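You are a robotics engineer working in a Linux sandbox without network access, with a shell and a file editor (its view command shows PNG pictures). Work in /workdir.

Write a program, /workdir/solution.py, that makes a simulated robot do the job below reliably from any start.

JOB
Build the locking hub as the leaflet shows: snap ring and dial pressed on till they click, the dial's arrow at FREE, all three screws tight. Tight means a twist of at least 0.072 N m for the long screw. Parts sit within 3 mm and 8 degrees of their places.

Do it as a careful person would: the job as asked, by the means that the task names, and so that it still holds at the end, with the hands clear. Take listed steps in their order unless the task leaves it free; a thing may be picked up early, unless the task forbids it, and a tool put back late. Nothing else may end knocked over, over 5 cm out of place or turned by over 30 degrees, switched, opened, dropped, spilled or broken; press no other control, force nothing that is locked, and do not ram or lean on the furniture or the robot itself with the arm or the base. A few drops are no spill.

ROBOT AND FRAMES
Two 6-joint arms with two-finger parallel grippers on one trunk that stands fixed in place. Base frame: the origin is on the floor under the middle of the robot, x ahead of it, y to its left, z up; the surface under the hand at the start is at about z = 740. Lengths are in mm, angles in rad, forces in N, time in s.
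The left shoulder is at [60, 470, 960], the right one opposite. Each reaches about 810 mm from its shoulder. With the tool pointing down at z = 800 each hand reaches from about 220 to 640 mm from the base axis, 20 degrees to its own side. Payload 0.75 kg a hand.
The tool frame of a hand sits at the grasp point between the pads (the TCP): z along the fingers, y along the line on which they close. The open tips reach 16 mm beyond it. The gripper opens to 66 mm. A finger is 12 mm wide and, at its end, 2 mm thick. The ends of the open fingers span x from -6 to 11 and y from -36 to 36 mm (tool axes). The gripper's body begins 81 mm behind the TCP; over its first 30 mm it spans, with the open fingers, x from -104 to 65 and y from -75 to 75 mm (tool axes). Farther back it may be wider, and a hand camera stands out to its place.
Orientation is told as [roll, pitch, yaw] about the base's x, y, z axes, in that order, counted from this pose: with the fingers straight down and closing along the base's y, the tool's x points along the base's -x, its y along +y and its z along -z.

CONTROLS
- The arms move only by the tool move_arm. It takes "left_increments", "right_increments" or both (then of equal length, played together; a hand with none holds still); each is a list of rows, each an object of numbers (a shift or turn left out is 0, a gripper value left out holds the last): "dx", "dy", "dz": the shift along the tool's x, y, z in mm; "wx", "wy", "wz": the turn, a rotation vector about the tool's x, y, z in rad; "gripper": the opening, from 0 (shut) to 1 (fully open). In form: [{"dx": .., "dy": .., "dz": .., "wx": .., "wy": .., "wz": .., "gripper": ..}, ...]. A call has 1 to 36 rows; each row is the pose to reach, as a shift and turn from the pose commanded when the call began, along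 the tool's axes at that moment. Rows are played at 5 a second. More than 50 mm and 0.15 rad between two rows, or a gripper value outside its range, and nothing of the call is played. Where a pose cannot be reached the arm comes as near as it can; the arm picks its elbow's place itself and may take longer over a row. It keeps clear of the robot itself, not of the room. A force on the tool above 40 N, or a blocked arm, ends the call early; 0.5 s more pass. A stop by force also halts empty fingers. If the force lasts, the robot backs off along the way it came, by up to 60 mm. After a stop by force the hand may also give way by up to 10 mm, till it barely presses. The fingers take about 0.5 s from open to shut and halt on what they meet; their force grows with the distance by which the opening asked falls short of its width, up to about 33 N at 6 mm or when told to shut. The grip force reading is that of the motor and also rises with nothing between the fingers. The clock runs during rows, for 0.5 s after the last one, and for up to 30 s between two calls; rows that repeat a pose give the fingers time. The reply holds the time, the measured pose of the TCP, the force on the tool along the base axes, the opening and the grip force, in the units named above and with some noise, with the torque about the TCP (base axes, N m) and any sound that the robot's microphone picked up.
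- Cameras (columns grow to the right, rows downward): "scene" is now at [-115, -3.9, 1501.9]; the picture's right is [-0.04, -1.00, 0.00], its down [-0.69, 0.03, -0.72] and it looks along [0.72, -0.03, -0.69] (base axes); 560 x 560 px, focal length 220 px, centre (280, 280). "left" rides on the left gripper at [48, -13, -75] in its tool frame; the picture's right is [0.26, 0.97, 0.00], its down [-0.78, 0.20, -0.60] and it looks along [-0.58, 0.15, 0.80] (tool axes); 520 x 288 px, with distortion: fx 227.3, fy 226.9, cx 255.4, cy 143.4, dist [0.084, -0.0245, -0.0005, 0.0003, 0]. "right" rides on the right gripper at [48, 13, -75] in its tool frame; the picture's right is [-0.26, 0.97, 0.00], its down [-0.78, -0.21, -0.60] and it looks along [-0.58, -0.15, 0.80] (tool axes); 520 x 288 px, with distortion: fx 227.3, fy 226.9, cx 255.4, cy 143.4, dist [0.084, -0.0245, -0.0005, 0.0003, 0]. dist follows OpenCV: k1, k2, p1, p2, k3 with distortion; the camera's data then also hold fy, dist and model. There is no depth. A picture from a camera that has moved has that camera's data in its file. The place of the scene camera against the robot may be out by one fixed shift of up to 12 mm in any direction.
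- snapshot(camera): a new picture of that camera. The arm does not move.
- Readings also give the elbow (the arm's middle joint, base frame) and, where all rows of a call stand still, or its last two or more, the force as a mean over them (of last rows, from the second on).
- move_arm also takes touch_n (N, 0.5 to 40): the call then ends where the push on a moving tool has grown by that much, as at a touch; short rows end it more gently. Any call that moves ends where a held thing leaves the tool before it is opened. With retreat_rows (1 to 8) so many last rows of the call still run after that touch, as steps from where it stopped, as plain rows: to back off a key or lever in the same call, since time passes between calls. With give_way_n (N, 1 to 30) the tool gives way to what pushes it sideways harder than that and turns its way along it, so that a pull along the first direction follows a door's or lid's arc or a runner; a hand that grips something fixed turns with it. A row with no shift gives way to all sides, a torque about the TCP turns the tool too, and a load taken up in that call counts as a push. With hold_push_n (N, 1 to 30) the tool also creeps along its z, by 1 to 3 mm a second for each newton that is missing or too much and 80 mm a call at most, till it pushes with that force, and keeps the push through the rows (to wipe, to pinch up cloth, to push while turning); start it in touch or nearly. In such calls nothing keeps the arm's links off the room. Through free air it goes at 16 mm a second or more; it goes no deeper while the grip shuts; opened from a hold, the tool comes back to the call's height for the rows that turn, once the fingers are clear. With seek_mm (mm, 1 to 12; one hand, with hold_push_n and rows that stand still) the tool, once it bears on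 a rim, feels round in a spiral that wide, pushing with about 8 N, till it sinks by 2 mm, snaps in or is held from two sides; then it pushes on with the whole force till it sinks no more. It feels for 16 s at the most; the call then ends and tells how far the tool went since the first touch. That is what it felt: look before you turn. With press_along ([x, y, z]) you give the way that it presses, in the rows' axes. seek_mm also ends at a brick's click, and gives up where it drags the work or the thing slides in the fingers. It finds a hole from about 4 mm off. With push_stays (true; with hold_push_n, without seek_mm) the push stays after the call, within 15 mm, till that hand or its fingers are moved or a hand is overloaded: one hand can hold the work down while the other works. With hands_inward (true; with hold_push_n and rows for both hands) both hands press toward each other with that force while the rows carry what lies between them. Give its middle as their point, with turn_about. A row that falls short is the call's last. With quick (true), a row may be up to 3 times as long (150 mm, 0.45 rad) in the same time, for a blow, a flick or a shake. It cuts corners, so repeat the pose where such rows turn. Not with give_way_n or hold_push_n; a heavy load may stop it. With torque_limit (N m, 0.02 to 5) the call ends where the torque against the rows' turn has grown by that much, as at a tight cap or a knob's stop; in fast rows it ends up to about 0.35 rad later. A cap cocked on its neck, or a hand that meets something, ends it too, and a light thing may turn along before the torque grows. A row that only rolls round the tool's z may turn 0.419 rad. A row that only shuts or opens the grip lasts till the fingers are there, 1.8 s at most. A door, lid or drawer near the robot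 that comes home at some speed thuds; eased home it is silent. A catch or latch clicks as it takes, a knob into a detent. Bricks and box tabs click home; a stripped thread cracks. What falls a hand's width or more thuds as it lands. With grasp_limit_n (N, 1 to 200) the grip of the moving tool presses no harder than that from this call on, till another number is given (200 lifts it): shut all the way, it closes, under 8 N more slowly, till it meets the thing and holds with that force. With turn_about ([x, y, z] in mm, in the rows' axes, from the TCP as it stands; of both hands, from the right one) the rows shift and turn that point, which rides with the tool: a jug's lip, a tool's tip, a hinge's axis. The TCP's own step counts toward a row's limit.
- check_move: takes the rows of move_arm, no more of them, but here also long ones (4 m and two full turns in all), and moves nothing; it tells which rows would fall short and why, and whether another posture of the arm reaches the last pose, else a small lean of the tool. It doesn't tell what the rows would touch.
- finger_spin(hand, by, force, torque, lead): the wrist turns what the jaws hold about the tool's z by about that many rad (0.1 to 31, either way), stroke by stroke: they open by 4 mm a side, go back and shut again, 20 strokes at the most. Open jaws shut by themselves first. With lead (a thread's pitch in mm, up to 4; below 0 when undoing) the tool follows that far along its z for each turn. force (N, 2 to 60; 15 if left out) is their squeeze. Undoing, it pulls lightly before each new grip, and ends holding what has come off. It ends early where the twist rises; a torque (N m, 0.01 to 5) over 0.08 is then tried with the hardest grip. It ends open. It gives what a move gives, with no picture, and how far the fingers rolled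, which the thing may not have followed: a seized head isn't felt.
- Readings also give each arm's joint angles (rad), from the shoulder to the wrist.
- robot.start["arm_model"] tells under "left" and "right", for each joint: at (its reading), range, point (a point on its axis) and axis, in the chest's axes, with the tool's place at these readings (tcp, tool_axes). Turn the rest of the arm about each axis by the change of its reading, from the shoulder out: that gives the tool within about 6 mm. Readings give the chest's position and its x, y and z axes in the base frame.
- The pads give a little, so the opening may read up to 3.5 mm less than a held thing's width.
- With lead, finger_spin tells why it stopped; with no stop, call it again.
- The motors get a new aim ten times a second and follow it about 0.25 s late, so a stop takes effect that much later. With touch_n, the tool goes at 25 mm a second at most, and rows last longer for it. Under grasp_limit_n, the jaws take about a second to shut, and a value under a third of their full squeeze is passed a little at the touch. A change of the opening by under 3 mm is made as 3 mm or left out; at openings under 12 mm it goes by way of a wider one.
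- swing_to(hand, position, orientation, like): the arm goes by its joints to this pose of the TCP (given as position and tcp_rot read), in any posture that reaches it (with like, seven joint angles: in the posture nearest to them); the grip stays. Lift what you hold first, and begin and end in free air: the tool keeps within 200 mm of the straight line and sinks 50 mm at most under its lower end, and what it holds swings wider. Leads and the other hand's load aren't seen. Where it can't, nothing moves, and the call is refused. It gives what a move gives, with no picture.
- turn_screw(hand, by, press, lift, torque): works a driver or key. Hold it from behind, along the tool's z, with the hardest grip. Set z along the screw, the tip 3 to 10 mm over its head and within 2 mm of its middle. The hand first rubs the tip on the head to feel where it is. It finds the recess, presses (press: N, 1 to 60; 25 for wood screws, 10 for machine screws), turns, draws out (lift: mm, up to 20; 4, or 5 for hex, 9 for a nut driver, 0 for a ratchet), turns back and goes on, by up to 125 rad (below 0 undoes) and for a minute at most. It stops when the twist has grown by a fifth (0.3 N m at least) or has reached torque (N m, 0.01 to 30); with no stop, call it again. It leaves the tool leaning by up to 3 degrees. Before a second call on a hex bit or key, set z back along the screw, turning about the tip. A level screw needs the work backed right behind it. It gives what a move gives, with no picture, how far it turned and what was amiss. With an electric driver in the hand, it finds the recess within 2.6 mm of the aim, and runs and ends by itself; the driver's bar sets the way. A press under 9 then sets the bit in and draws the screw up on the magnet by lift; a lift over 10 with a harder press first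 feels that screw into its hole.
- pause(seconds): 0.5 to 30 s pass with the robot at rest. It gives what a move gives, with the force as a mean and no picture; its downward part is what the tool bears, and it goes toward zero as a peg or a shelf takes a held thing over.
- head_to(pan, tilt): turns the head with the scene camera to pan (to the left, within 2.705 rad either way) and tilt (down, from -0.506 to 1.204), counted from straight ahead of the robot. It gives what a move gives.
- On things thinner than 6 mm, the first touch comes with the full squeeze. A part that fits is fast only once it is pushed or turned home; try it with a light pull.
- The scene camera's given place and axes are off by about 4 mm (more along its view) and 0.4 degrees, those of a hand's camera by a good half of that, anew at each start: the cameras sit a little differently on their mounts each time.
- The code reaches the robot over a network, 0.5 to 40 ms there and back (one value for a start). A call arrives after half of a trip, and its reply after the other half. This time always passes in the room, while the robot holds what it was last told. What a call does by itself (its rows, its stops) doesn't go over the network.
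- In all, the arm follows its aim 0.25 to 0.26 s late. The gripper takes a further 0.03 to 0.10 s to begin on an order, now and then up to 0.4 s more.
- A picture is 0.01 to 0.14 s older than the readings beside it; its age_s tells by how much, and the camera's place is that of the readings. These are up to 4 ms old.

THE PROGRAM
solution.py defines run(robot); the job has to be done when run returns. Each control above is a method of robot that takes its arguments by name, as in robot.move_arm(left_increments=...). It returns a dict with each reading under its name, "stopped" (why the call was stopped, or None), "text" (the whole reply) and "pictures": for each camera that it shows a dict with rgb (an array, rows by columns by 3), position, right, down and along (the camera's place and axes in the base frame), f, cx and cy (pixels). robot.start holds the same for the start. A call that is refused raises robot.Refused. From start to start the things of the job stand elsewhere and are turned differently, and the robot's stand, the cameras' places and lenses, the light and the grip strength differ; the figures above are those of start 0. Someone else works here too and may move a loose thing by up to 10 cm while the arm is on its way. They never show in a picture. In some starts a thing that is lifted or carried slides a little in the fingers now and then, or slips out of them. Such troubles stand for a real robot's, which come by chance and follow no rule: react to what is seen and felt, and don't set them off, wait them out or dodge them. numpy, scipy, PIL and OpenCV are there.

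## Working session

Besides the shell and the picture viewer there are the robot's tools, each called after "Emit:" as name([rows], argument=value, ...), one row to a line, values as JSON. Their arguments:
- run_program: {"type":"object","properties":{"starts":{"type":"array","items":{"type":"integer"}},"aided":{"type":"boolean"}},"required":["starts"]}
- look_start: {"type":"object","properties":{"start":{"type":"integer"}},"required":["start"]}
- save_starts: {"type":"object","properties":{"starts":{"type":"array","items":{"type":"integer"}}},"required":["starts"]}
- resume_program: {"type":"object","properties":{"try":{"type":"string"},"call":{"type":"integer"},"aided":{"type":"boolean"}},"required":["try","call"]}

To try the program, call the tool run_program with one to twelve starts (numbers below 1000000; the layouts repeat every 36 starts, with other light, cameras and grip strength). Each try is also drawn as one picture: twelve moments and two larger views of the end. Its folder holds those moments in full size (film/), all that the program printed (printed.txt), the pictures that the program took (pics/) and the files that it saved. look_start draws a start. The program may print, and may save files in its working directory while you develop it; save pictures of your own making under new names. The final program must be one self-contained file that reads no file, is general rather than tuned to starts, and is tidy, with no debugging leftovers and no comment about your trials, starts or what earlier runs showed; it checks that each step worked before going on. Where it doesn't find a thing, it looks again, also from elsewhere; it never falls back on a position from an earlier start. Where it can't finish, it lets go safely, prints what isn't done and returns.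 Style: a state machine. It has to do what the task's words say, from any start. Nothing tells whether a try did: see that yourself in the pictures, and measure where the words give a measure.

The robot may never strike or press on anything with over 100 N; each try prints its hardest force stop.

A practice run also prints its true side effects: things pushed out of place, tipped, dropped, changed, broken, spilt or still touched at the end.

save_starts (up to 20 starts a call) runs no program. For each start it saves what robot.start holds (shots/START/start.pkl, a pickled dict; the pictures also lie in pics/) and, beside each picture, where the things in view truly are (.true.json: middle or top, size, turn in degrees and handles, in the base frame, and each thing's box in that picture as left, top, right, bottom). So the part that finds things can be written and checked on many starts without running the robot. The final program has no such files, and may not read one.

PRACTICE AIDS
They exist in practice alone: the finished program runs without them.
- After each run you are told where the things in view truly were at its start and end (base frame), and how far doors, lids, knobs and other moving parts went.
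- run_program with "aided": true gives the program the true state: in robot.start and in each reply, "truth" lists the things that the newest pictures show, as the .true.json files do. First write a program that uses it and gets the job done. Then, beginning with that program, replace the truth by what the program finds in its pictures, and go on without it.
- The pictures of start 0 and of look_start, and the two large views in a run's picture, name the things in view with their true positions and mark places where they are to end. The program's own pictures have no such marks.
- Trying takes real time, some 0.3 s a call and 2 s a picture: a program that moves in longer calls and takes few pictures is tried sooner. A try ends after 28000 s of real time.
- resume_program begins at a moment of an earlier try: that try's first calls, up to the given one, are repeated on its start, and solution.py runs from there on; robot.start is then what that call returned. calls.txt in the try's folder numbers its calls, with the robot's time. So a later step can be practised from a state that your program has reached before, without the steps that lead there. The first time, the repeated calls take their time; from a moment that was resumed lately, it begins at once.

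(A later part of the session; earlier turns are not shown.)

```bash
cd /workdir && cat src/a_math.py src/b_kin.py src/c_arm.py
```

```text
from itertools import product

import cv2
import numpy as np
from scipy import ndimage
from scipy.optimize import least_squares
from scipy.spatial.transform import Rotation

UP = np.array([0.0, 0.0, 1.0])
TABLE = 740.0


# ---------------------------------------------------------------- geometry

def rot_x(a):
    c, s = np.cos(a), np.sin(a)
    return np.array([[1.0, 0, 0], [0, c, -s], [0, s, c]])


def rot_y(a):
    c, s = np.cos(a), np.sin(a)
    return np.array([[c, 0, s], [0, 1.0, 0], [-s, 0, c]])


def rot_z(a):
    c, s = np.cos(a), np.sin(a)
    return np.array([[c, -s, 0], [s, c, 0], [0, 0, 1.0]])


def rot_exp(w):
    return cv2.Rodrigues(np.asarray(w, float))[0]


def rot_log(R):
    return Rotation.from_matrix(R).as_rotvec()


def pose(p=(0, 0, 0), R=None):
    T = np.eye(4)
    T[:3, 3] = p
    if R is not None:
        T[:3, :3] = R
    return T


def inv(T):
    return pose(-T[:3, :3].T @ T[:3, 3], T[:3, :3].T)


def apply(T, P):
    return np.asarray(P, float) @ T[:3, :3].T + T[:3, 3]


def shifted(T, d):
    T = T.copy()
    T[..., :3, 3] += d
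    return T


def twist(x):
    """The small motion given by a shift and a rotation vector."""
    return pose(x[:3], rot_exp(x[3:]))


def untwist(T):
    return np.r_[T[:3, 3], rot_log(T[:3, :3])]


def adjoint(T):
    """Carries small motions from the axes of frame T into the axes that T is given in."""
    R = T[:3, :3]
    return np.block([[R, np.cross(T[:3, 3], R.T).T], [np.zeros((3, 3)), R]])


def wrap(a, period=2 * np.pi):
    return (a + period / 2) % period - period / 2


def unit(v):
    return v / np.maximum(np.linalg.norm(v, axis=-1, keepdims=True), 1e-9)


def norm(v):
    return float(np.linalg.norm(v))


def polar(r, angle, z=0.0):
    return np.array([r * np.cos(angle), r * np.sin(angle), z])


def yaw_of(T):
    return float(np.arctan2(T[1, 0] - T[0, 1], T[0, 0] + T[1, 1]))


def tilt_of(T):
    return float(np.arccos(np.clip(T[2, 2], -1, 1)))


def turn_between(a, b):
    """The shortest rotation that takes direction a to direction b."""
    axis = np.cross(a, b)
    return rot_exp(unit(axis) * np.arctan2(norm(axis), a @ b))



# ---------------------------------------------------------------- kinematics

TOOL_DOWN = np.diag([-1.0, 1.0, -1.0])
UPPER_ARM = np.array([59.55, 0.0, 300.0])
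FOREARM = 300.0
HAND = 199.75
FULL_STRETCH = 598.0
EASY_LOW = np.array([-2.9, -1.7, 0.2, -2.6, 0.2, -2.93])
EASY_HIGH = np.array([2.9, 1.19, 2.98, 2.6, 2.08, 2.93])
WRIST_SAG = 8e-3
STIFFNESS = np.array([60.0, 280.0, 270.0, 55.0, 110.0, 6.0])


def tool_axes(heading, lean):
    """Fingers pointing down and, by `lean`, forward along `heading`; they close on a level line."""
    return rot_z(heading) @ rot_y(-lean) @ TOOL_DOWN


def heading_of(T):
    return float(np.arctan2(-T[0, 1], T[1, 1]))


class Chain:
    """The joints of one arm.

    `offsets` holds what the six readings and the shoulder's place are out by, and `trim` the small motion
    that is still to be added where the hand is at work.
    """

    def __init__(self, side):
        self.sign = 1.0 if side == "right" else -1.0
        self.shoulder = np.array([60.0, -470.0 * self.sign, 960.0])
        self.offsets, self.trim = np.zeros(9), np.eye(4)

    def nominal(self, q):
        A = rot_z(self.sign * q[0]) @ rot_y(q[1])
        elbow = self.shoulder + A @ UPPER_ARM
        A = A @ rot_y(q[2])
        wrist = elbow + FOREARM * A[:, 2]
        A = A @ rot_z(self.sign * q[3]) @ rot_y(q[4]) @ rot_z(self.sign * q[5])
        return pose(wrist + HAND * A[:, 2], A)

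    def solve(self, T):
        """The joints that give nominal poses, or the stretched arm that comes nearest to them."""
        x, y, z = np.moveaxis(T[..., :3, 3] - HAND * T[..., :3, 2] - self.shoulder, -1, 0)
        upper, bend, d = norm(UPPER_ARM), np.arctan2(UPPER_ARM[0], UPPER_ARM[2]), np.sqrt(x * x + y * y + z * z)
        lift = np.arccos(np.clip((upper ** 2 + d * d - FOREARM ** 2) / (2 * upper * d), -1, 1))
        q0, q1 = np.arctan2(y, x), np.arctan2(np.hypot(x, y), z) - lift - bend
        q2 = np.arccos(np.clip((d * d - upper ** 2 - FOREARM ** 2) / (2 * upper * FOREARM), -1, 1)) + bend
        c, s, cc, ss = np.cos(q0), np.sin(q0), np.cos(q1 + q2), np.sin(q1 + q2)
        forearm = np.array([[c * cc, s * cc, -ss], [-s, c, 0 * c], [c * ss, s * ss, cc]])
        M = np.einsum("ik...,...kj->ij...", forearm, T[..., :3, :3])
        return np.stack([self.sign * q0, q1, q2, self.sign * np.arctan2(M[1, 2], M[0, 2]),
                         np.arccos(np.clip(M[2, 2], -1, 1)), self.sign * np.arctan2(M[2, 1], -M[2, 0])], -1)

    def error(self, q):
        """True joints less read joints: the offsets, and the wrist giving under the hand's weight."""
        A = rot_y(q[1] + q[2]) @ rot_z(self.sign * q[3])
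        moment = np.cross(A @ [np.sin(q[4]), 0, np.cos(q[4])], -UP)
        sag = WRIST_SAG * np.array([0, 0, 0, self.sign * moment @ A[:, 2], moment @ A[:, 1], 0])
        return self.offsets[:6] + sag

    def true_pose(self, q):
        return self.trim @ shifted(self.nominal(q + self.error(q)), self.offsets[6:])

    def joints(self, T):
        """The joint readings at which the tool truly has this pose."""
        q = self.solve(shifted(inv(self.trim) @ T, -self.offsets[6:]))
        return q - self.error(q - self.offsets[:6])

    def strain(self, q, point, force, torque):
        """How far the motors' aims must lead the joints to bear on a point of the tool (N and N m, base axes)."""
        T, load = self.nominal(q), np.zeros(6)
        for joint, nudge in enumerate(1e-5 * np.eye(6)):
            S = self.nominal(q + nudge)
            load[joint] = (apply(S, point) - apply(T, point)) @ force / 1000 + rot_log(S[:3, :3] @ T[:3, :3].T) @ torque
        return load / 1e-5 / STIFFNESS

    def azimuth(self, point):
        return float(np.arctan2(point[1] - self.shoulder[1], point[0] - self.shoulder[0]))

    def stretch(self, T):
        return np.linalg.norm(T[..., :3, 3] - HAND * T[..., :3, 2] - self.shoulder - self.offsets[6:], axis=-1)

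    def slack(self, T):
        """How far poses lie within the arm's easy range, in mm; below zero they lie outside."""
        q, stretch = self.solve(shifted(T, -self.offsets[6:])) - self.offsets[:6], self.stretch(T)
        joints = np.minimum(q - EASY_LOW, EASY_HIGH - q).min(-1)
        return np.minimum(np.minimum(FULL_STRETCH - stretch, stretch - 190.0), 200.0 * joints)

    def raised(self, T, level):
        """A pose over T at this height at least, drawn toward the shoulder as far as the reach needs."""
        T = shifted(T, UP * max(level - T[2, 3], 0))
        inward = polar(-2.0, self.azimuth(T[:3, 3] - HAND * T[:3, 2]))
        while self.stretch(T) > FULL_STRETCH + 2.0:
            T = shifted(T, inward)
        return T

    def leant(self, T, point):
        """Pose T, tipped about a point of the tool as far as the reach needs."""
        centre = apply(T, point)
        R = rot_exp(polar(0.01, self.azimuth(centre) - np.pi / 2))
        for _ in range(30):
            if self.stretch(T) < FULL_STRETCH + 3.0:
                break
            T = pose(centre + R @ (T[:3, 3] - centre), R @ T[:3, :3])
        return T


# ---------------------------------------------------------------- arms

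OPENING = 66.0
ROW_KEYS = ("dx", "dy", "dz", "wx", "wy", "wz")
FRICTION = np.array([0.0022, 0.014, 0.006, 0.002, 0.003, 0.003])
REVERSAL = np.array([0.0008, 0.004, 0.002, 0.0015, 0.0015, 0.0015])
STICKING = np.array([0.004, 0.018, 0.015, 0.012, 0.015])
PINCH = np.array([3.0, 0.0, 14.0])


class Trouble(Exception):
    """A step did not work out."""


class Arm(Chain):
    """Drives one arm to true poses.

    Each joint trails its motor's aim by a band of friction, so the aim leads in the way that the joint is
    to go. What is left of the miss after a free move goes into `command`, the pose believed commanded.
    """

    def __init__(self, robot, side):
        super().__init__(side)
        self.robot, self.side = robot, side
        self.mount, self.blank = nominal_mount(self.sign), None
        self.way = np.zeros(6)
        self.held, self.partner, self.heard = None, None, False
        self.read(robot.start)
        self.goal = self.q.copy()
        self.command = self.nominal(self.q)

    def read(self, reply):
        roll, pitch, yaw = reply[self.side + "_tcp_rot"]
        self.q = self.solve(pose(reply[self.side + "_position"], rot_z(yaw) @ rot_y(pitch) @ rot_x(roll) @ TOOL_DOWN))
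        self.tool = self.true_pose(self.q)
        self.width = float(reply[self.side + "_gripper_width"])
        self.force = np.array(reply[self.side + "_wrist_force"], float)
        self.reply = reply
        self.heard |= any(line.startswith("heard") and ("snap" in line or "click" in line)
                          for line in reply["text"].splitlines())

    def play(self, aims, opening=None, **options):
        """Plays poses as rows; tells why they were stopped, if they were."""
        poses = [self.command]
        for T in aims:
            step = untwist(inv(poses[-1]) @ T)
            n = int(np.ceil(max(norm(step[:3]) / 47.0, norm(step[3:]) / 0.14, 1e-6)))
            poses += [poses[-1] @ twist(step * k / n) for k in range(1, n)] + [T]
        for first in range(1, len(poses), 36):
            chunk = poses[first:first + 36]
            rows = [dict(zip(ROW_KEYS, map(float, untwist(inv(self.command) @ T)))) for T in chunk]
            if opening is not None:
                rows[0]["gripper"] = float(np.clip(opening / OPENING, 0, 1))
            self.read(self.robot.move_arm(**{self.side + "_increments": rows}, **options))
            self.partner.read(self.reply)
            self.command = chunk[-1]
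            stopped = self.reply["stopped"] or "as far as the arm can" in self.reply["text"] and "out of reach"
            if stopped:
                self.goal, self.command = self.q.copy(), self.nominal(self.q)
                return stopped
        return None

    def follow(self, path, opening=None, free=True, **options):
        """Runs through a list of joint readings. `free` tells that the tool touches nothing at the end."""
        aims, last = [], self.q if free else self.goal
        for q in path:
            turning = np.where(np.sign(q - last) == self.way, True, abs(q - last) > REVERSAL)
            self.way, last = np.where(turning, np.sign(q - last), self.way), np.where(turning, q, last)
            aims.append(self.nominal(q + FRICTION * self.way))
        self.goal = path[-1]
        stopped = self.play(aims, opening, **options)
        if free and not stopped:
            here, wanted = self.nominal(self.q), self.nominal(self.goal)
            shift, turn = here[:3, 3] - wanted[:3, 3], rot_log(here[:3, :3] @ wanted[:3, :3].T)
            shift *= 0.5 + 0.5 * abs(shift) / (abs(shift) + 3.0)
            turn *= 0.4 + 0.5 * norm(turn) / (norm(turn) + 0.02)
            self.command = pose(self.command[:3, 3] + shift, rot_exp(turn) @ self.command[:3, :3])
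        return stopped

    def line_path(self, start, end, speed):
        """Joint readings along a straight line, `speed` mm apart at most."""
        shift, turn = end[:3, 3] - start[:3, 3], rot_log(start[:3, :3].T @ end[:3, :3])
        n = int(np.ceil(max(norm(shift), 300.0 * norm(turn)) / speed - 1e-6))
        return [self.joints(pose(start[:3, 3] + shift * k / n, start[:3, :3] @ rot_exp(turn * k / n)))
                for k in range(1, n + 1)]

    @staticmethod
    def joint_path(start, end, speed=42.0):
        """Joint readings from one posture to another, easing in and out."""
        n = int(np.ceil((abs(end - start) * [650, 650, 450, 300, 350, 300]).max() / speed)) + 2
        steps = np.cumsum(np.minimum(np.minimum(np.arange(1, n + 1), np.arange(n, 0, -1)), 3.0))
        return [start + (end - start) * s / steps[-1] for s in steps]

    def line(self, T, speed=20.0, opening=None, free=True, **options):
        path = self.line_path(self.tool if free else self.true_pose(self.goal), T, speed)
        return self.follow(path or [self.joints(T)], opening, free, **options)

    def miss(self, T, point):
        """By how much a point that rides on the tool is off the place where pose T would put it."""
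        return apply(self.tool, point) - apply(T, point)

    def lead_in(self, T, point, drop):
        """A move of the joints that ends at a pose, coming down with a slight turn so that none of them sticks."""
        centre, turns = apply(T, point), [rot_exp(0.03 * unit(np.array(v) - 1.0)) for v in np.ndindex(3, 3, 3)]
        starts = np.array([pose(centre + UP * drop + R @ (T[:3, 3] - centre), R @ T[:3, :3]) for R in turns])
        moves = self.joints(T) - np.array([self.joints(S) for S in starts])
        slip = np.minimum(abs(moves[:, :5]) / STICKING, 1.3)
        overreach = np.maximum(self.stretch(starts) - FULL_STRETCH - 3.0, 0)
        return moves[(slip.min(1) + 0.2 * slip.mean(1) - overreach).argmax()]

    def approach(self, T, point, within, short=3.0, drop=14.0):
        """Comes down toward a pose, again and again till a point of the tool stops close over its place.

        Gives the joint readings on this way as a function of the height over the pose.
        """
        q, move = self.joints(T), self.lead_in(T, point, drop)

        def way(height):
            return q - move * height / drop

        for k in range(6):
            if self.follow([way(1.1 * drop)] * 3 + [way(height) for height in np.linspace(drop, short, 6)[1:]]):
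                raise Trouble("the hand met something on its way down")
            miss = self.miss(self.true_pose(self.goal), point)
            if norm(miss[:2]) < within + 0.1 * k and abs(miss[2]) < 1.0 + 0.3 * k:
                break
        say('   approach', k, miss @ rot_z(self.azimuth(T[:3, 3])))
        return way

    def sink(self, T, point, until, most):
        """Goes down over a pose till a point of the tool is `until` over its place, or `most` N move it no farther."""
        height, push = self.miss(T, point)[2], 0.0
        while height > until and push <= most:
            if push:
                stopped = self.press(shifted(T, UP * (height - 1.0)), point, -UP * push, rows=2)
            else:
                stopped = self.line(shifted(T, UP * max(height - 6.0, until - 3.0)), 2.5, free=False)
            before, height = height, self.miss(T, point)[2]
            say('    push %.0f' % push, self.miss(T, point) @ rot_z(self.azimuth(T[:3, 3])), 'F', np.round(self.force @ rot_z(self.azimuth(T[:3, 3]))), 'w', self.width, extra(self.reply)[:80])
            if stopped:
                break
            push = max(push - 3.0, 0.0) if before - height > (0.7 if push else 2.5) else push + 3.0
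        return height

    def relax(self):
        """Takes the load off the tool where it stands."""
        self.press(self.tool, PINCH, [0, 0, 0], rows=2)

    def rise(self, by):
        if self.line(self.raised(self.tool, self.tool[2, 3] + by), 6.0):
            raise Trouble("the hand did not come up freely")

    def press(self, T, point, force, torque=(0, 0, 0), rows=1, **options):
        """Aims at a pose, and beyond it by as much as gives this load at a point of the tool and no other."""
        self.goal = self.joints(T)
        lead = FRICTION * self.way + self.strain(self.goal, point, np.array(force, float), np.array(torque, float))
        start, aim = self.solve(self.command), self.goal + lead
        return self.play([self.nominal(start + (aim - start) * k / rows) for k in range(1, rows + 1)], **options)

    def sweep(self, poses, point, force, **options):
        """Runs through poses while a point of the tool bears on something with this force."""
        aims = []
        for q in map(self.joints, poses):
            self.way, self.goal = np.where(abs(q - self.goal) > REVERSAL, np.sign(q - self.goal), self.way), q
            aims.append(self.nominal(q + FRICTION * self.way + self.strain(q, point, force, np.zeros(3))))
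        return self.play(aims, **options)

    def grip(self, opening, rows=3, **options):
        return self.play([self.command] * rows, opening, **options)

    def set_trim(self, trim):
        self.trim = trim
        self.tool = self.true_pose(self.q)

    def holds(self):
        """Whether the part that was taken is still between the fingers."""
        return bool(self.held) and abs(self.width - self.held.width) < 2.0 + 0.1 * self.held.width

    def sees(self, T, P):
        """Which points the camera would see past the open fingers from pose T."""
        return self.blank.clear(self.blank.pixels(apply(inv(T @ self.mount), P)))

    def hulls(self):
        """The corners of the fingers' pieces, and of those of the hand behind them."""
        fingers = [points for hull in FINGER_HULLS for points in on_fingers(hull, self.width)]
        return [apply(self.tool, points) for points in fingers + HAND_HULLS]

    def learn_camera(self):
        """Measures how the camera sits on the hand, by the open fingers in its picture."""
        score, mount = fit_mount(self.robot.snapshot(camera=self.side)["pictures"][self.side], self.sign, self.width)
        say('mount', self.side, round(score, 2))
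        if score > 0.5:
            self.mount = mount
        self.blank = self.look()
        return score > 0.5

    def look(self, *others):
        """A picture from the hand's camera, with its own fingers and these other hands masked."""
        picture = Picture(self.robot.snapshot(camera=self.side)["pictures"][self.side], self.tool @ self.mount)
        for hull in self.hulls()[:-len(HAND_HULLS)] + [hull for other in others for hull in other.hulls()]:
            picture.cover(hull)
        return picture
```

```bash
cd /workdir && cat src/d_camera.py src/d_fit.py src/e_shapes.py
```

```text
# ---------------------------------------------------------------- pictures

LIGHT = np.array([1.0, 1.0, 1.0]) / 3
DARK = -LIGHT
RED = np.array([1.0, -0.5, -0.5])
GREEN = np.array([-0.5, 1.0, -0.5])
YELLOW = np.array([0.5, 0.5, -1.0])
BLUE = np.array([-1.0, 0.0, 1.0])
ANY = np.zeros(3)

FINGER = np.array([[8.3, 0.75, 18.2], [-1.5, 0.3, 17.0], [-23.6, 6.3, -45.0], [17.1, 19.1, -25.0]])
FINGER_HULLS = [
    np.vstack([FINGER, [[-34, 9, -75], [20.5, 26, -42], [18, 7, -36], [20, 34, -70]]]),
    np.array([[18, 7, -36], [25, 8, -46], [28, 9, -56], [27, 10, -66], [18, 26, -36], [25, 26, -46],
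              [28, 27, -56], [27, 28, -66], [0, 10, -75], [0, 30, -75]], float)]
HAND_HULLS = [np.array([[x, y, z] for x in (-30, 30) for y in (-75, 75) for z in (-81, -110)], float),
              np.array([[x, y, z] for x, z in ((57, -68), (70, -85), (30, -100), (30, -60)) for y in (-27, 27)], float),
              np.array([[x, y, z] for x in (-104, -40) for y in (-30, 30) for z in (-81, -110)], float)]


def nominal_mount(sign):
    """A hand camera's place in the tool frame, as drawn."""
    along = unit(np.array([-0.577, -0.1535 * sign, 0.802]))
    right = np.array([-0.2565 * sign, 0.9665, 0.0])
    right = unit(right - along * (right @ along))
    return pose([47.7, 12.6 * sign, -74.8], np.column_stack([right, np.cross(along, right), along]))


def on_fingers(points, width):
    """Points of one finger, put on both fingers at this opening."""
    return [(points + [0, width / 2, 0]) * [1, side, 1] for side in (1, -1)]


class Picture:
    """One picture with its lens, the camera's place, and the pixels that something near hides."""

    def __init__(self, data, place=None):
        self.rgb = data["rgb"].astype(np.float32)
        self.tones = 60 * np.log(self.rgb + 25)
        self.slopes = [ndimage.gaussian_filter(self.tones, (1.3, 1.3, 0), order) for order in ((0, 1, 0), (1, 0, 0))]
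        self.focal = np.array([data["f"], data.get("fy", data["f"])])
        self.centre = np.array([data["cx"], data["cy"]])
        self.dist = np.asarray(data.get("dist", np.zeros(5)), float)
        self.blocked = np.zeros(self.rgb.shape[:2], np.uint8)
        if place is None:
            u, _, vt = np.linalg.svd(np.column_stack([data["right"], data["down"], data["along"]]))
            place = pose(data["position"], u @ vt)
        self.pose = place

    def pixels(self, P):
        """Where points in the camera's frame are seen."""
        z = np.maximum(P[..., 2], 1.0)
        x, y = np.clip(P[..., 0] / z, -1.6, 1.6), np.clip(P[..., 1] / z, -1.6, 1.6)
        k1, k2, p1, p2, k3 = self.dist
        r = x * x + y * y
        g = 1 + np.minimum(r, 2.0) * (k1 + np.minimum(r, 2.0) * (k2 + r * k3))
        u = x * g + 2 * p1 * x * y + p2 * (r + 2 * x * x)
        v = y * g + p1 * (r + 2 * y * y) + 2 * p2 * x * y
        return np.stack([u, v], -1) * self.focal + self.centre

    def project(self, P):
        return self.pixels(apply(inv(self.pose), P))

    def rays(self, uv):
        K = np.array([[self.focal[0], 0, self.centre[0]], [0, self.focal[1], self.centre[1]], [0, 0, 1]])
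        xy = cv2.undistortPoints(np.asarray(uv, float).reshape(-1, 1, 2), K, self.dist).reshape(-1, 2)
        return unit(np.c_[xy, np.ones(len(xy))]) @ self.pose[:3, :3].T

    def clear(self, uv):
        rows, cols = self.blocked.shape
        u, v = np.round(uv[..., 0]).astype(int), np.round(uv[..., 1]).astype(int)
        inside = (u > 2) & (u < cols - 3) & (v > 2) & (v < rows - 3)
        return inside & (self.blocked[np.clip(v, 0, rows - 1), np.clip(u, 0, cols - 1)] == 0)

    def cover(self, points, margin=2):
        """Marks what the hull of these points hides."""
        a, b = np.triu_indices(len(points), 1)
        dense = np.vstack([points[a] + t * (points[b] - points[a]) for t in (0, 0.25, 0.5, 0.75, 1)])
        hull = cv2.convexHull(np.round(self.project(dense)).astype(np.int32))
        cv2.fillConvexPoly(self.blocked, hull, 1)
        cv2.polylines(self.blocked, [hull], True, 1, 2 * margin)


def sample(image, uv):
    uv = uv.astype(np.float32)
    return cv2.remap(image, uv[..., 0], uv[..., 1], cv2.INTER_LINEAR, borderMode=cv2.BORDER_REPLICATE)


# ---------------------------------------------------------------- shapes and their fitting
#
# An edge sample is a row of four vectors: its point, the direction of the edge, the direction that
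# leads off the face that it bounds, and the tone by which that face stands out from what is beside it.

def polygon(radius, centre=(0, 0), n=None):
    """Corners that run anticlockwise round a circle and close on the first."""
    n = n or int(np.clip(2.6 * radius, 16, 110))
    angles = np.arange(n + 1) * 2 * np.pi / n
    return np.c_[np.cos(angles), np.sin(angles)] * radius / np.cos(np.pi / n) + centre[:2]


def rounded_square(half, power=2.7):
    corners = unit(polygon(18.0))
    return corners * half / (abs(corners) ** power).sum(1, keepdims=True) ** (1 / power)


def rectangle(half_x, half_y, centre=(0, 0)):
    return np.array([[1, 1], [-1, 1], [-1, -1], [1, -1], [1, 1]]) * [half_x, half_y] + np.array(centre, float)


def segment(a, b, out, tone, n):
    a, b = np.array(a, float), np.array(b, float)
    t = (np.arange(n)[:, None] + 0.5) / n
    return np.c_[a + t * (b - a), np.tile(np.r_[unit(b - a), out, tone], (n, 1))]


def rim(corners, z, tone, step=2.0, hole=False):
    """Level edges through corners that run anticlockwise round a face, or round a hole in it."""
    corners = np.c_[np.array(corners, float), np.full(len(corners), z)]
    return np.vstack([segment(a, b, unit(np.cross(b - a, -UP if hole else UP)), tone, max(1, int(norm(b - a) / step)))
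                      for a, b in zip(corners, corners[1:])])


def circle(radius, z, tone, centre=(0, 0), hole=False):
    return rim(polygon(radius, centre), z, tone, hole=hole)


def tube(outer, z0, z1, inner=0.0, centre=(0, 0)):
    return np.array([centre[0], centre[1], outer, inner, z0, z1], float)


class Wall:
    """An upright wall round a convex solid or a bore. Which of its edges show depends on the eye."""

    def __init__(self, corners, z0, z1, tone, bevel=0.3, foot=True, top=True, brow=None, hole=False, step=2.0):
        self.corners, self.z0, self.z1, self.tone, self.hole, self.step = corners, z0, z1, tone, hole, step
        self.rims = []
        for wanted, z, way in ((foot, z0, -1), (top, z1, 1)):
            edges = rim(corners, z, tone, step, hole)
            edges[:, :3] -= bevel * (edges[:, 6:9] + way * UP)
            self.rims += [(edges, z, way)] * wanted
        if brow is not None:
            edges = rim(corners, z1, brow, step, hole)
            edges[:, :3] -= 2 * bevel * edges[:, 6:9]
            self.rims.append((edges, z1, -1))

    def outline(self, eye):
        found = [edges[(((eye - edges[:, :3]) * edges[:, 6:9]).sum(1) > 0) != ((eye[2] - z) * way > 0)]
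                 for edges, z, way in self.rims]
        to = self.corners[:-1] - eye[:2]
        middle = to.mean(0)
        bearing = np.arctan2(to @ [-middle[1], middle[0]], to @ middle)
        if not self.hole and np.ptp(bearing) < 2.2:
            for k, side in ((bearing.argmax(), 1), (bearing.argmin(), -1)):
                found.append(segment([*self.corners[k], self.z0 + 1], [*self.corners[k], self.z1 - 1],
                                     side * unit(np.cross(UP, [*to[k], 0])), self.tone,
                                     int(max(3, 1.5 * (self.z1 - self.z0) / self.step))))
        return found


class Shape:
    """A thing's fixed edges, its walls, and the tubes by which it hides what lies behind it."""

    def __init__(self, edges=(), walls=(), tubes=()):
        self.edges, self.walls, self.tubes = list(edges), list(walls), np.array(tubes).reshape(-1, 6)

    def outline(self, eye):
        edges = np.vstack([np.zeros((0, 12)), *self.edges, *(e for wall in self.walls for e in wall.outline(eye))])
        return edges[~self.hides(edges[:, :3], eye)]

    def hides(self, P, eye):
        """Which points cannot be seen from the eye."""
        x, y, outer, inner, z0, z1 = self.tubes.T
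        ray = unit(eye - P)[:, :, None]
        climb = np.where(abs(ray[:, 2]) < 1e-6, 1e-6, ray[:, 2])
        first, last = np.sort([(z0 - P[:, 2:]) / climb, (z1 - P[:, 2:]) / climb], 0)
        first, u, v = np.maximum(first, 0.5), P[:, :1] - x, P[:, 1:2] - y
        nearest = np.clip(-(u * ray[:, 0] + v * ray[:, 1]) / (1.000001 - climb ** 2), first, last)
        r = [np.hypot(u + t * ray[:, 0], v + t * ray[:, 1]) for t in (nearest, first, last)]
        return ((first < last) & (r[0] < outer) & (np.maximum(r[1], r[2]) > inner)).any(1)


class Thing:
    """A shape at a pose."""

    def __init__(self, shape, pose):
        self.shape, self.pose = shape, pose


def edges_in_view(shape, T, eye, others=()):
    """The edge samples of a shape at pose T that show past other shapes, each given with its pose."""
    edges = shape.outline(apply(inv(T), eye))
    for other, S in others:
        edges = edges[~other.hides(apply(inv(S) @ T, edges[:, :3]), apply(inv(S), eye))]
    return edges


def project_edges(picture, T, edges):
    """Edge samples in a picture, and the directions along and across them. T is in the camera's frame."""
    P = apply(T, edges[:, :3])
    uv = picture.pixels(P)
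    along = unit(picture.pixels(P + 0.1 * edges[:, 3:6] @ T[:3, :3].T) - uv)
    across = np.c_[along[:, 1], -along[:, 0]]
    off_face = picture.pixels(P + 0.1 * edges[:, 6:9] @ T[:3, :3].T) - uv
    return uv, along, across * np.where((off_face * across).sum(1) < 0, -1, 1)[:, None]


def edge_strength(slope, edges):
    """How well slopes of tone (samples, places, channels) agree with what each edge sample expects."""
    unsigned = np.sqrt((slope @ LIGHT) ** 2 + 0.6 * (slope @ BLUE) ** 2)
    return np.where(edges[:, 9:].any(1)[:, None], -np.einsum("nsc,nc->ns", slope, edges[:, 9:]), unsigned)


class Match:
    """The steps in tone that lie across a thing's edge samples in one picture."""

    def __init__(self, picture, T, edges, reach):
        uv, along, across = project_edges(picture, T, edges)
        steps = np.arange(-reach - 1.5, reach + 1.51, 0.5)
        line = uv[:, None] + steps[:, None] * across[:, None]
        profile = sum(sample(picture.tones, line + k * along[:, None]) for k in (-0.8, 0, 0.8)) / 3
        strength = edge_strength(2 * ndimage.gaussian_filter1d(profile, 1.2, axis=1, order=1, mode="nearest"), edges)
        middle = strength[:, 1:-1]
        peaks = (middle >= strength[:, :-2]) & (middle > strength[:, 2:]) & (middle > 1.5) & picture.clear(line[:, 1:-1])
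        merit = np.where(peaks, np.sqrt(abs(middle)) * np.exp(-0.5 * (steps[1:-1] / (0.9 * reach)) ** 2), 0)
        rows, best = np.arange(len(uv)), merit.argmax(1) + 1
        before, peak, after = (strength[rows, best + k] for k in (-1, 0, 1))
        offset = steps[best] + 0.25 * (before - after) / np.minimum(before - 2 * peak + after, -1e-6)
        seen = picture.clear(uv)
        found = seen & (merit.max(1) > 0)
        self.picture, self.seen, self.points, self.across = picture, int(seen.sum()), edges[found, :3], across[found]
        self.targets, self.weights = (uv + across * offset[:, None])[found], np.minimum(peak[found] / 7, 1)

    def weigh(self, T, scale):
        """What the match tells of a small motion of the thing, and where it pulls it."""
        P = apply(T, self.points)
        miss = ((self.targets - self.picture.pixels(P)) * self.across).sum(1)
        gain = self.across * self.picture.focal / P[:, 2:]
        push = np.c_[gain, -(gain * P[:, :2]).sum(1) / P[:, 2]] @ T[:3, :3]
        J = np.c_[push, np.cross(self.points, push)]
        trust = self.weights / (1 + (miss / scale) ** 2) ** 2
        self.merit = float((np.sqrt(self.weights) / (1 + miss ** 4)).sum())
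        return J.T @ (J * trust[:, None]), J.T @ (trust * miss)


def doubt(sigmas, node=None, about=None):
    """The covariance of a pose from its doubts in mm and rad: along its own axes, or those of another frame."""
    A = np.eye(6) if node is None else adjoint(inv(node.pose) @ about)
    return A @ np.diag(np.square(sigmas)) @ A.T


class Fit:
    """Fits things to pictures. Those things and cameras whose doubt is given move; the others stay.

    `riding` names the camera that a thing is carried with. `hiding` lists things that only hide the others.
    """

    def __init__(self, things, pictures, doubts, reaches=(5, 3, 2), starts=(), riding=(), hiding=()):
        self.poses = {node: node.pose for node in (*things, *pictures, *hiding)}
        self.poses.update(starts)
        self.slots = {node: slice(6 * k, 6 * k + 6) for k, node in enumerate(doubts)}
        for reach in reaches:
            views = [(picture, thing, self.visible(thing, picture, (*things, *hiding)))
                     for picture in pictures for thing in things]
            self.matches = {(picture, thing): Match(picture, self.between(picture, thing), edges, reach)
                            for picture, thing, edges in views if len(edges)}
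            for k in range(4):
                self.settle(doubts, dict(riding), max(0.5, 0.35 * reach * 0.7 ** k))

    def between(self, a, b):
        return inv(self.poses[a]) @ self.poses[b]

    def visible(self, thing, picture, others):
        return edges_in_view(thing.shape, self.poses[thing], self.poses[picture][:3, 3],
                             [(other.shape, self.poses[other]) for other in others if other is not thing])

    def settle(self, doubts, riding, scale):
        """One step toward the poses that agree best with the matches and with what was believed."""
        ties = [(*pair, *match.weigh(self.between(*pair), scale)) for pair, match in self.matches.items()]
        for node, covariance in doubts.items():
            carrier, information = riding.get(node), np.linalg.inv(covariance)
            believed = self.poses[carrier] @ inv(carrier.pose) @ node.pose if carrier else node.pose
            ties.append((carrier, node, information, -information @ untwist(inv(believed) @ self.poses[node])))
        self.information, total = np.zeros((6 * len(doubts),) * 2), np.zeros(6 * len(doubts))
        for a, b, information, pull in ties:
            A = np.zeros((6, len(total)))
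            if a in self.slots:
                A[:, self.slots[a]] = -adjoint(self.between(b, a))
            if b in self.slots:
                A[:, self.slots[b]] = np.eye(6)
            self.information += A.T @ information @ A
            total += A.T @ pull
        step = np.linalg.solve(self.information, total)
        for node, slot in self.slots.items():
            self.poses[node] = self.poses[node] @ twist(step[slot])

    def covariance(self, node):
        return np.linalg.inv(self.information)[self.slots[node], self.slots[node]]

    def score(self, *nodes):
        """The share of the edges in view that were found in their places: of all, of a thing, or in a picture."""
        matches = [match for pair, match in self.matches.items() if all(node in pair for node in nodes)]
        return sum(match.merit for match in matches) / max(sum(match.seen for match in matches), 20)


def agreement(shape, picture, T, shifts, hiding=()):
    """How well the outline of a shape at pose T lies on the picture's edges, for each of some shifts."""
    edges = edges_in_view(shape, T, picture.pose[:3, 3], [(other.shape, other.pose) for other in hiding])
    if not len(edges):
        return np.zeros(len(shifts))
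    edges = edges[::1 + len(edges) * len(shifts) // 150000]
    across = project_edges(picture, inv(picture.pose) @ T, edges)[2]
    uv = picture.project(apply(T, edges[:, :3])[:, None] + shifts)
    slope = sum(sample(picture.slopes[k], uv) * across[:, k, None, None] for k in (0, 1))
    clear = picture.clear(uv)
    return (np.clip(edge_strength(slope, edges) / 4, -0.3, 1) * clear).sum(0) / np.maximum(clear.sum(0), len(edges) / 2)


def peaks(shape, picture, guesses, span, count, hiding=()):
    """The likeliest poses of a shape among those that lie within `span` mm beside some guesses."""
    step = max(norm(guesses[0][:3, 3] - picture.pose[:3, 3]) / 150.0, span / 40.0)
    ticks = np.arange(-int(span / step), int(span / step) + 1) * step
    shifts, found = np.array([[x, y, 0.0] for x in ticks for y in ticks]), []
    for guess in guesses:
        value = agreement(shape, picture, guess, shifts, hiding).reshape(len(ticks), -1)
        found += [(value.flat[k], shifted(guess, shifts[k]))
                  for k in np.flatnonzero(value == ndimage.maximum_filter(value, 5))]
    return [T for _, T in sorted(found, key=lambda peak: -peak[0])[:count]]


def best_turns(shape, pictures, T, period, count=2):
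    """The likeliest turns of a shape about its own axis."""
    turns = [T @ pose(R=rot_z(a)) for a in np.arange(0, period, 0.06)]
    merit = [sum(agreement(shape, picture, S, np.zeros((1, 3)))[0] for picture in pictures) for S in turns]
    best = np.flatnonzero(merit == ndimage.maximum_filter1d(merit, 5, mode="wrap"))
    return [turns[k] for k in sorted(best, key=lambda k: -merit[k])[:count]]


def refine(shape, pictures, T, sigmas, reaches=(5, 3, 2), hiding=()):
    """The score and the pose of a shape that is fitted from a guess."""
    thing = Thing(shape, T)
    fit = Fit([thing], pictures, {thing: doubt(sigmas)}, reaches, hiding=hiding)
    return fit.score(), fit.poses[thing]


def spot(shape, pictures, guesses, span, sigmas, period=0.0, tries=3, hiding=()):
    """Finds a shape near one of some guesses, at any turn if its look repeats only after `period`."""
    starts = peaks(shape, pictures[-1], guesses, span, tries, hiding)
    if period:
        centred = [refine(shape, pictures, T, np.r_[sigmas[:5], 1e-3], (4, 2), hiding)[1] for T in starts]
        starts = [S for T in centred for S in best_turns(shape, pictures, T, period)]
    return max((refine(shape, pictures, T, sigmas, hiding=hiding) for T in starts), key=lambda found: found[0])


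def fit_mount(data, sign, width):
    """A hand camera's true place on its hand, from the outline of the fingers."""
    near, far, back, outer = FINGER
    one = [(0.85 * near + 0.15 * far, 0.85 * far + 0.15 * near, [0, -1, 1], 8),
           (0.97 * far + 0.03 * back, back, [-1, -1, 0], 25), (0.95 * near + 0.05 * outer, outer, [1, 0, 0.3], 25)]
    edges = [segment(*on_fingers(np.array([a, b]), width)[k], np.array(out) * [1, side, 1], DARK, n)
             for a, b, out, n in one for k, side in enumerate((1, -1))]
    fingers, picture = Thing(Shape(edges), inv(nominal_mount(sign))), Picture(data, np.eye(4))
    fits = [Fit([fingers], [picture], {fingers: doubt([3, 3, 3, 0.004, 0.004, 0.004])}, (8, 5, 3, 2),
                {fingers: fingers.pose @ pose(3.5 * (np.array(shift) - 1))}) for shift in np.ndindex(3, 3, 3)]
    best = max(fits, key=Fit.score)
    return best.score(), inv(best.poses[fingers])


# ---------------------------------------------------------------- the parts of the hub
#
# A part's frame lies in the middle of its underside, with its axes as the base's once it is fitted.
# The base's frame lies in the middle of the flange's top.

FLANGE = 770.0
BOLT_CIRCLE = 37.5
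SCREW_PLACES = [polar(BOLT_CIRCLE, np.radians(a)) for a in (0, 130, -130)]
PIN_PLACES = [polar(BOLT_CIRCLE, np.radians(a)) for a in (45, -45)]
ARROW = [(1.55, -12.2), (1.55, 7.7), (4.5, 7.7), (0, 20.1), (-4.5, 7.7), (-1.55, 7.7), (-1.55, -12.2), (1.55, -12.2)]


def holes(radius, z, places):
    return [circle(radius, z, LIGHT, place, hole=True) for place in places]


def tabs(inner, outer, half, z, tone, hole=False):
    """The outline of two lugs or keyways, to the left and to the right."""
    corners = np.array([(half, inner), (half, outer), (-half, outer), (-half, inner)])
    return [rim(side * corners, z, tone, 1.0, hole) for side in (1, -1)]


def between_tabs(edges):
    return edges[abs(edges[:, 0]) > 5.5]


def ring(outer, inner, height, tone, bevel):
    return Shape(walls=[Wall(polygon(outer), 0, height, tone, bevel),
                        Wall(polygon(inner), 0, height, tone + 0.5 * LIGHT, bevel, brow=LIGHT, hole=True)],
                 tubes=[tube(outer - 1, 0.5, height - 0.5, inner + 0.8)])


BASE = Shape([*holes(2.45, 0, SCREW_PLACES), *holes(4.05, 0, PIN_PLACES), circle(6.75, 33.1, ANY),
              *[circle(5.1, -18.2, LIGHT, corner) for corner in rectangle(46.35, 58.4)[:4]]],
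             [Wall(rectangle(58.6, 70.75), -29, -22, DARK, 0.4, step=4.0),
              Wall(polygon(48.05), -22, 0, ANY, 0.0, foot=False, brow=ANY)],
             [tube(47.0, -22, -0.5), tube(9.5, 0, 24), tube(7.5, 0, 32)])
PIN = Shape(walls=[Wall(polygon(3.95), 0, 26, DARK, 0.7)], tubes=[tube(3.3, 0.8, 25.2)])
WASHER = ring(19.0, 11.5, 4, YELLOW, 0.35)
GEAR = Shape([rim([polar(11.65, k * np.pi / 3 + np.pi / 6)[:2] for k in range(7)], 20, LIGHT, 1.5, hole=True)],
             [Wall(polygon(18.65), 0, 20, DARK, 0.5)], [tube(17.5, 0.6, 19.4, 12.5)])
SNAP_RING = ring(14.0, 8.45, 6, YELLOW, 0.3)
SPRING = Shape(walls=[Wall(polygon(24.35), 0.5, 26, BLUE, 0.0), Wall(polygon(20.4), 0.5, 26, BLUE, 0.0, hole=True)],
               tubes=[tube(23.5, 1, 25, 21.5)])
BODY = Shape([circle(44.9, 34, LIGHT), between_tabs(circle(30.1, 34, LIGHT, hole=True)), *holes(2.95, 34, SCREW_PLACES),
              *holes(3.95, 34, PIN_PLACES), *tabs(31.5, 35.05, 3.95, 34, LIGHT, hole=True)],
             [Wall(polygon(45.05), 0, 34, ANY, 0.5, top=False)], [tube(44.2, 0.6, 33.5, 30.8)])
CLUTCH = Shape(walls=[Wall(polygon(29.5), 0.8, 14, YELLOW, 0.0),
                      *[Wall(rectangle(3.6, 2.9, (0, y)), 0.8, 14, YELLOW, 0.0, step=1.5) for y in (-30.9, 30.9)]],
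               tubes=[tube(28.9, 1.2, 13.6, 18), *[tube(2.8, 1.2, 13.6, centre=(0, y)) for y in (-30.5, 30.5)]])
CAM = Shape([circle(7.0, 25.6, ANY)],
            [Wall(polygon(27.0), 5.6, 14.3, LIGHT), Wall(polygon(6.9), 14.3, 25.6, ANY, foot=False, top=False)],
            [tube(26.3, 6.1, 13.8), tube(6.3, 13, 25.1)])
COVER = Shape([circle(7.5, 20, ANY, hole=True), *holes(2.95, 20, SCREW_PLACES), circle(3.0, 20, GREEN, (0, 30.7)),
               circle(3.0, 20, RED, (0, -30.7))],
              [Wall(polygon(45.0), 0.6, 20, DARK, 0.05, brow=ANY)], [tube(44.2, 1.0, 19.5, 8.0)])
SCREW = Shape([circle(2.75, 64, LIGHT, hole=True)],
              [Wall(polygon(4.55, n=30), 60.5, 64, ANY, 0.65, step=1.0), Wall(polygon(2.5), 0, 60, ANY, top=False, step=3.0)],
              [tube(3.85, 60.7, 63.3)])
DIAL = Shape([rim(ARROW, 25, LIGHT, 1.3)],
             [Wall(polygon(26.5), 1.0, 8, RED), Wall(rectangle(6.15, 21.75), 8, 25, RED, 0.4, foot=False)],
             [tube(25.7, 1.5, 7.5), *[tube(5.7, 7, 24.3, centre=(0, y)) for y in np.linspace(-15.5, 15.5, 9)]])

DRIVER = Shape(walls=[Wall(polygon(2.95), 4, 43.5, ANY, foot=False, top=False),
                      Wall(rounded_square(13.1, 3.0), 43.5, 47.5, YELLOW, 0.8, top=False),
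                      Wall(rounded_square(12.1, 3.0), 55.1, 57.6, 0.5 * DARK - YELLOW, 0.0, top=False),
                      Wall(rounded_square(16.3), 66.3, 88, DARK, foot=False, top=False),
                      Wall(rounded_square(16.3), 88, 90.1, YELLOW, 0.0, top=False),
                      Wall(rounded_square(15.6), 90.9, 93, YELLOW, 0.0, foot=False)],
               tubes=[tube(11.2, 44, 66), tube(15.1, 66, 90.5), tube(2.3, 4, 43)])


class Part(Thing):
    """A loose part, how it is gripped, and where it goes. Its pose is where it was last seen.

    period: the turn after which it looks the same (0 if round). span: its width between the fingers.
    aside: how far from its axis the fingers close. low: how far above its underside the fingertips end.
    avoid: how far the fingers must keep round from its lugs or keyways. steep: the most lean that it is lifted with.
    mate: the shape that it is aimed by. play: how far off its mate's axis it may be when it is lowered.
    entry, free, seat: how high over the flange it meets its mate, is let go, and is at home.
    push: the most force that it is lowered with. force: the most that it is pressed home with, if it has to be.
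    """

    def __init__(self, name, shape, radius, height, span, low, entry, free, seat, period=0.0, aside=0.0, avoid=0.0,
                 steep=1.0, place=(0, 0), mate=BASE, play=1.7, squeeze=200.0, spare=7.0, push=3.0, force=0.0):
        super().__init__(shape, None)
        self.name, self.radius, self.height, self.period, self.mate = name, radius, height, period, mate
        self.span, self.low, self.aside, self.avoid, self.steep, self.squeeze = span, low, aside, avoid, steep, squeeze
        self.entry, self.free, self.seat, self.play, self.push, self.force = entry, free, seat, play, push, force
        self.opening = min(span + 2 * spare, OPENING)
        self.home = pose([place[0], place[1], seat])
        self.pressed = False

    def hull(self, T):
        return apply(T, [polar(self.radius, a, z) for a in np.arange(12) * np.pi / 6 for z in (0, self.height)])


class Screw(Part):
    """owed: the turning that the fingers still have to give it. untried: the turns that its recess may have."""

    TURNS = np.arange(18) * np.pi / 36

    def __init__(self, place):
        super().__init__("long screw", SCREW, 4.6, 64, 9.2, 57.5, 54, 4, -6, place=place, mate=COVER, push=6.0)
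        self.owed, self.untried, self.tight = 15 * np.pi, np.ones(18, bool), False

    def tried_by(self, first, sweep):
        """The turns of the recess at which a driver takes hold and still has room to twist, as it sweeps clockwise."""
        return (first - self.TURNS) % (np.pi / 2) < sweep - 0.4


def list_parts():
    """The parts in the leaflet's order."""
    return [*[Part("dowel pin", PIN, 4, 26, 8, 15, 0, -8, -11, place=place, play=1.3, push=13.0, force=30.0)
              for place in PIN_PLACES],
            Part("bronze thrust washer", WASHER, 19, 4, 38, -2.5, 24, 5, 0),
            Part("drive gear", GEAR, 19, 20, 38, 8, 33, 6, 4, period=np.pi / 3, push=6.0),
            Part("snap ring", SNAP_RING, 14, 6, 28, -0.5, 33, 27.5, 25, force=36.0),
            Part("return spring", SPRING, 24.5, 26, 49, 15, 26, 2, 0, play=4.0, squeeze=12.0),
            Part("hub body", BODY, 45, 34, 15, 22, 15, 5, 0, period=2 * np.pi, aside=37.2, avoid=0.45),
            Part("clutch ring", CLUTCH, 33.5, 14, 59, 7.5, 34, 28.5, 26, period=np.pi, avoid=0.45),
            Part("nylon cam", CAM, 27, 26, 14, 16, 40, 36, 35),
            Part("hub cover", COVER, 45, 20, 40.5, 13, 49, 49, 34, period=2 * np.pi, aside=25.0, steep=0.36, spare=3.0,
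                 mate=CAM, play=0.9),
            *map(Screw, SCREW_PLACES),
            Part("hub dial", DIAL, 26.5, 25, 53, 2.5, 61, 57, 54, period=2 * np.pi, mate=CAM, spare=6.0, force=36.0)]


def make_driver():
    return Part("stubby screwdriver", DRIVER, 18, 95, 34, 68, 58, 56, 56, period=np.pi / 2)
```

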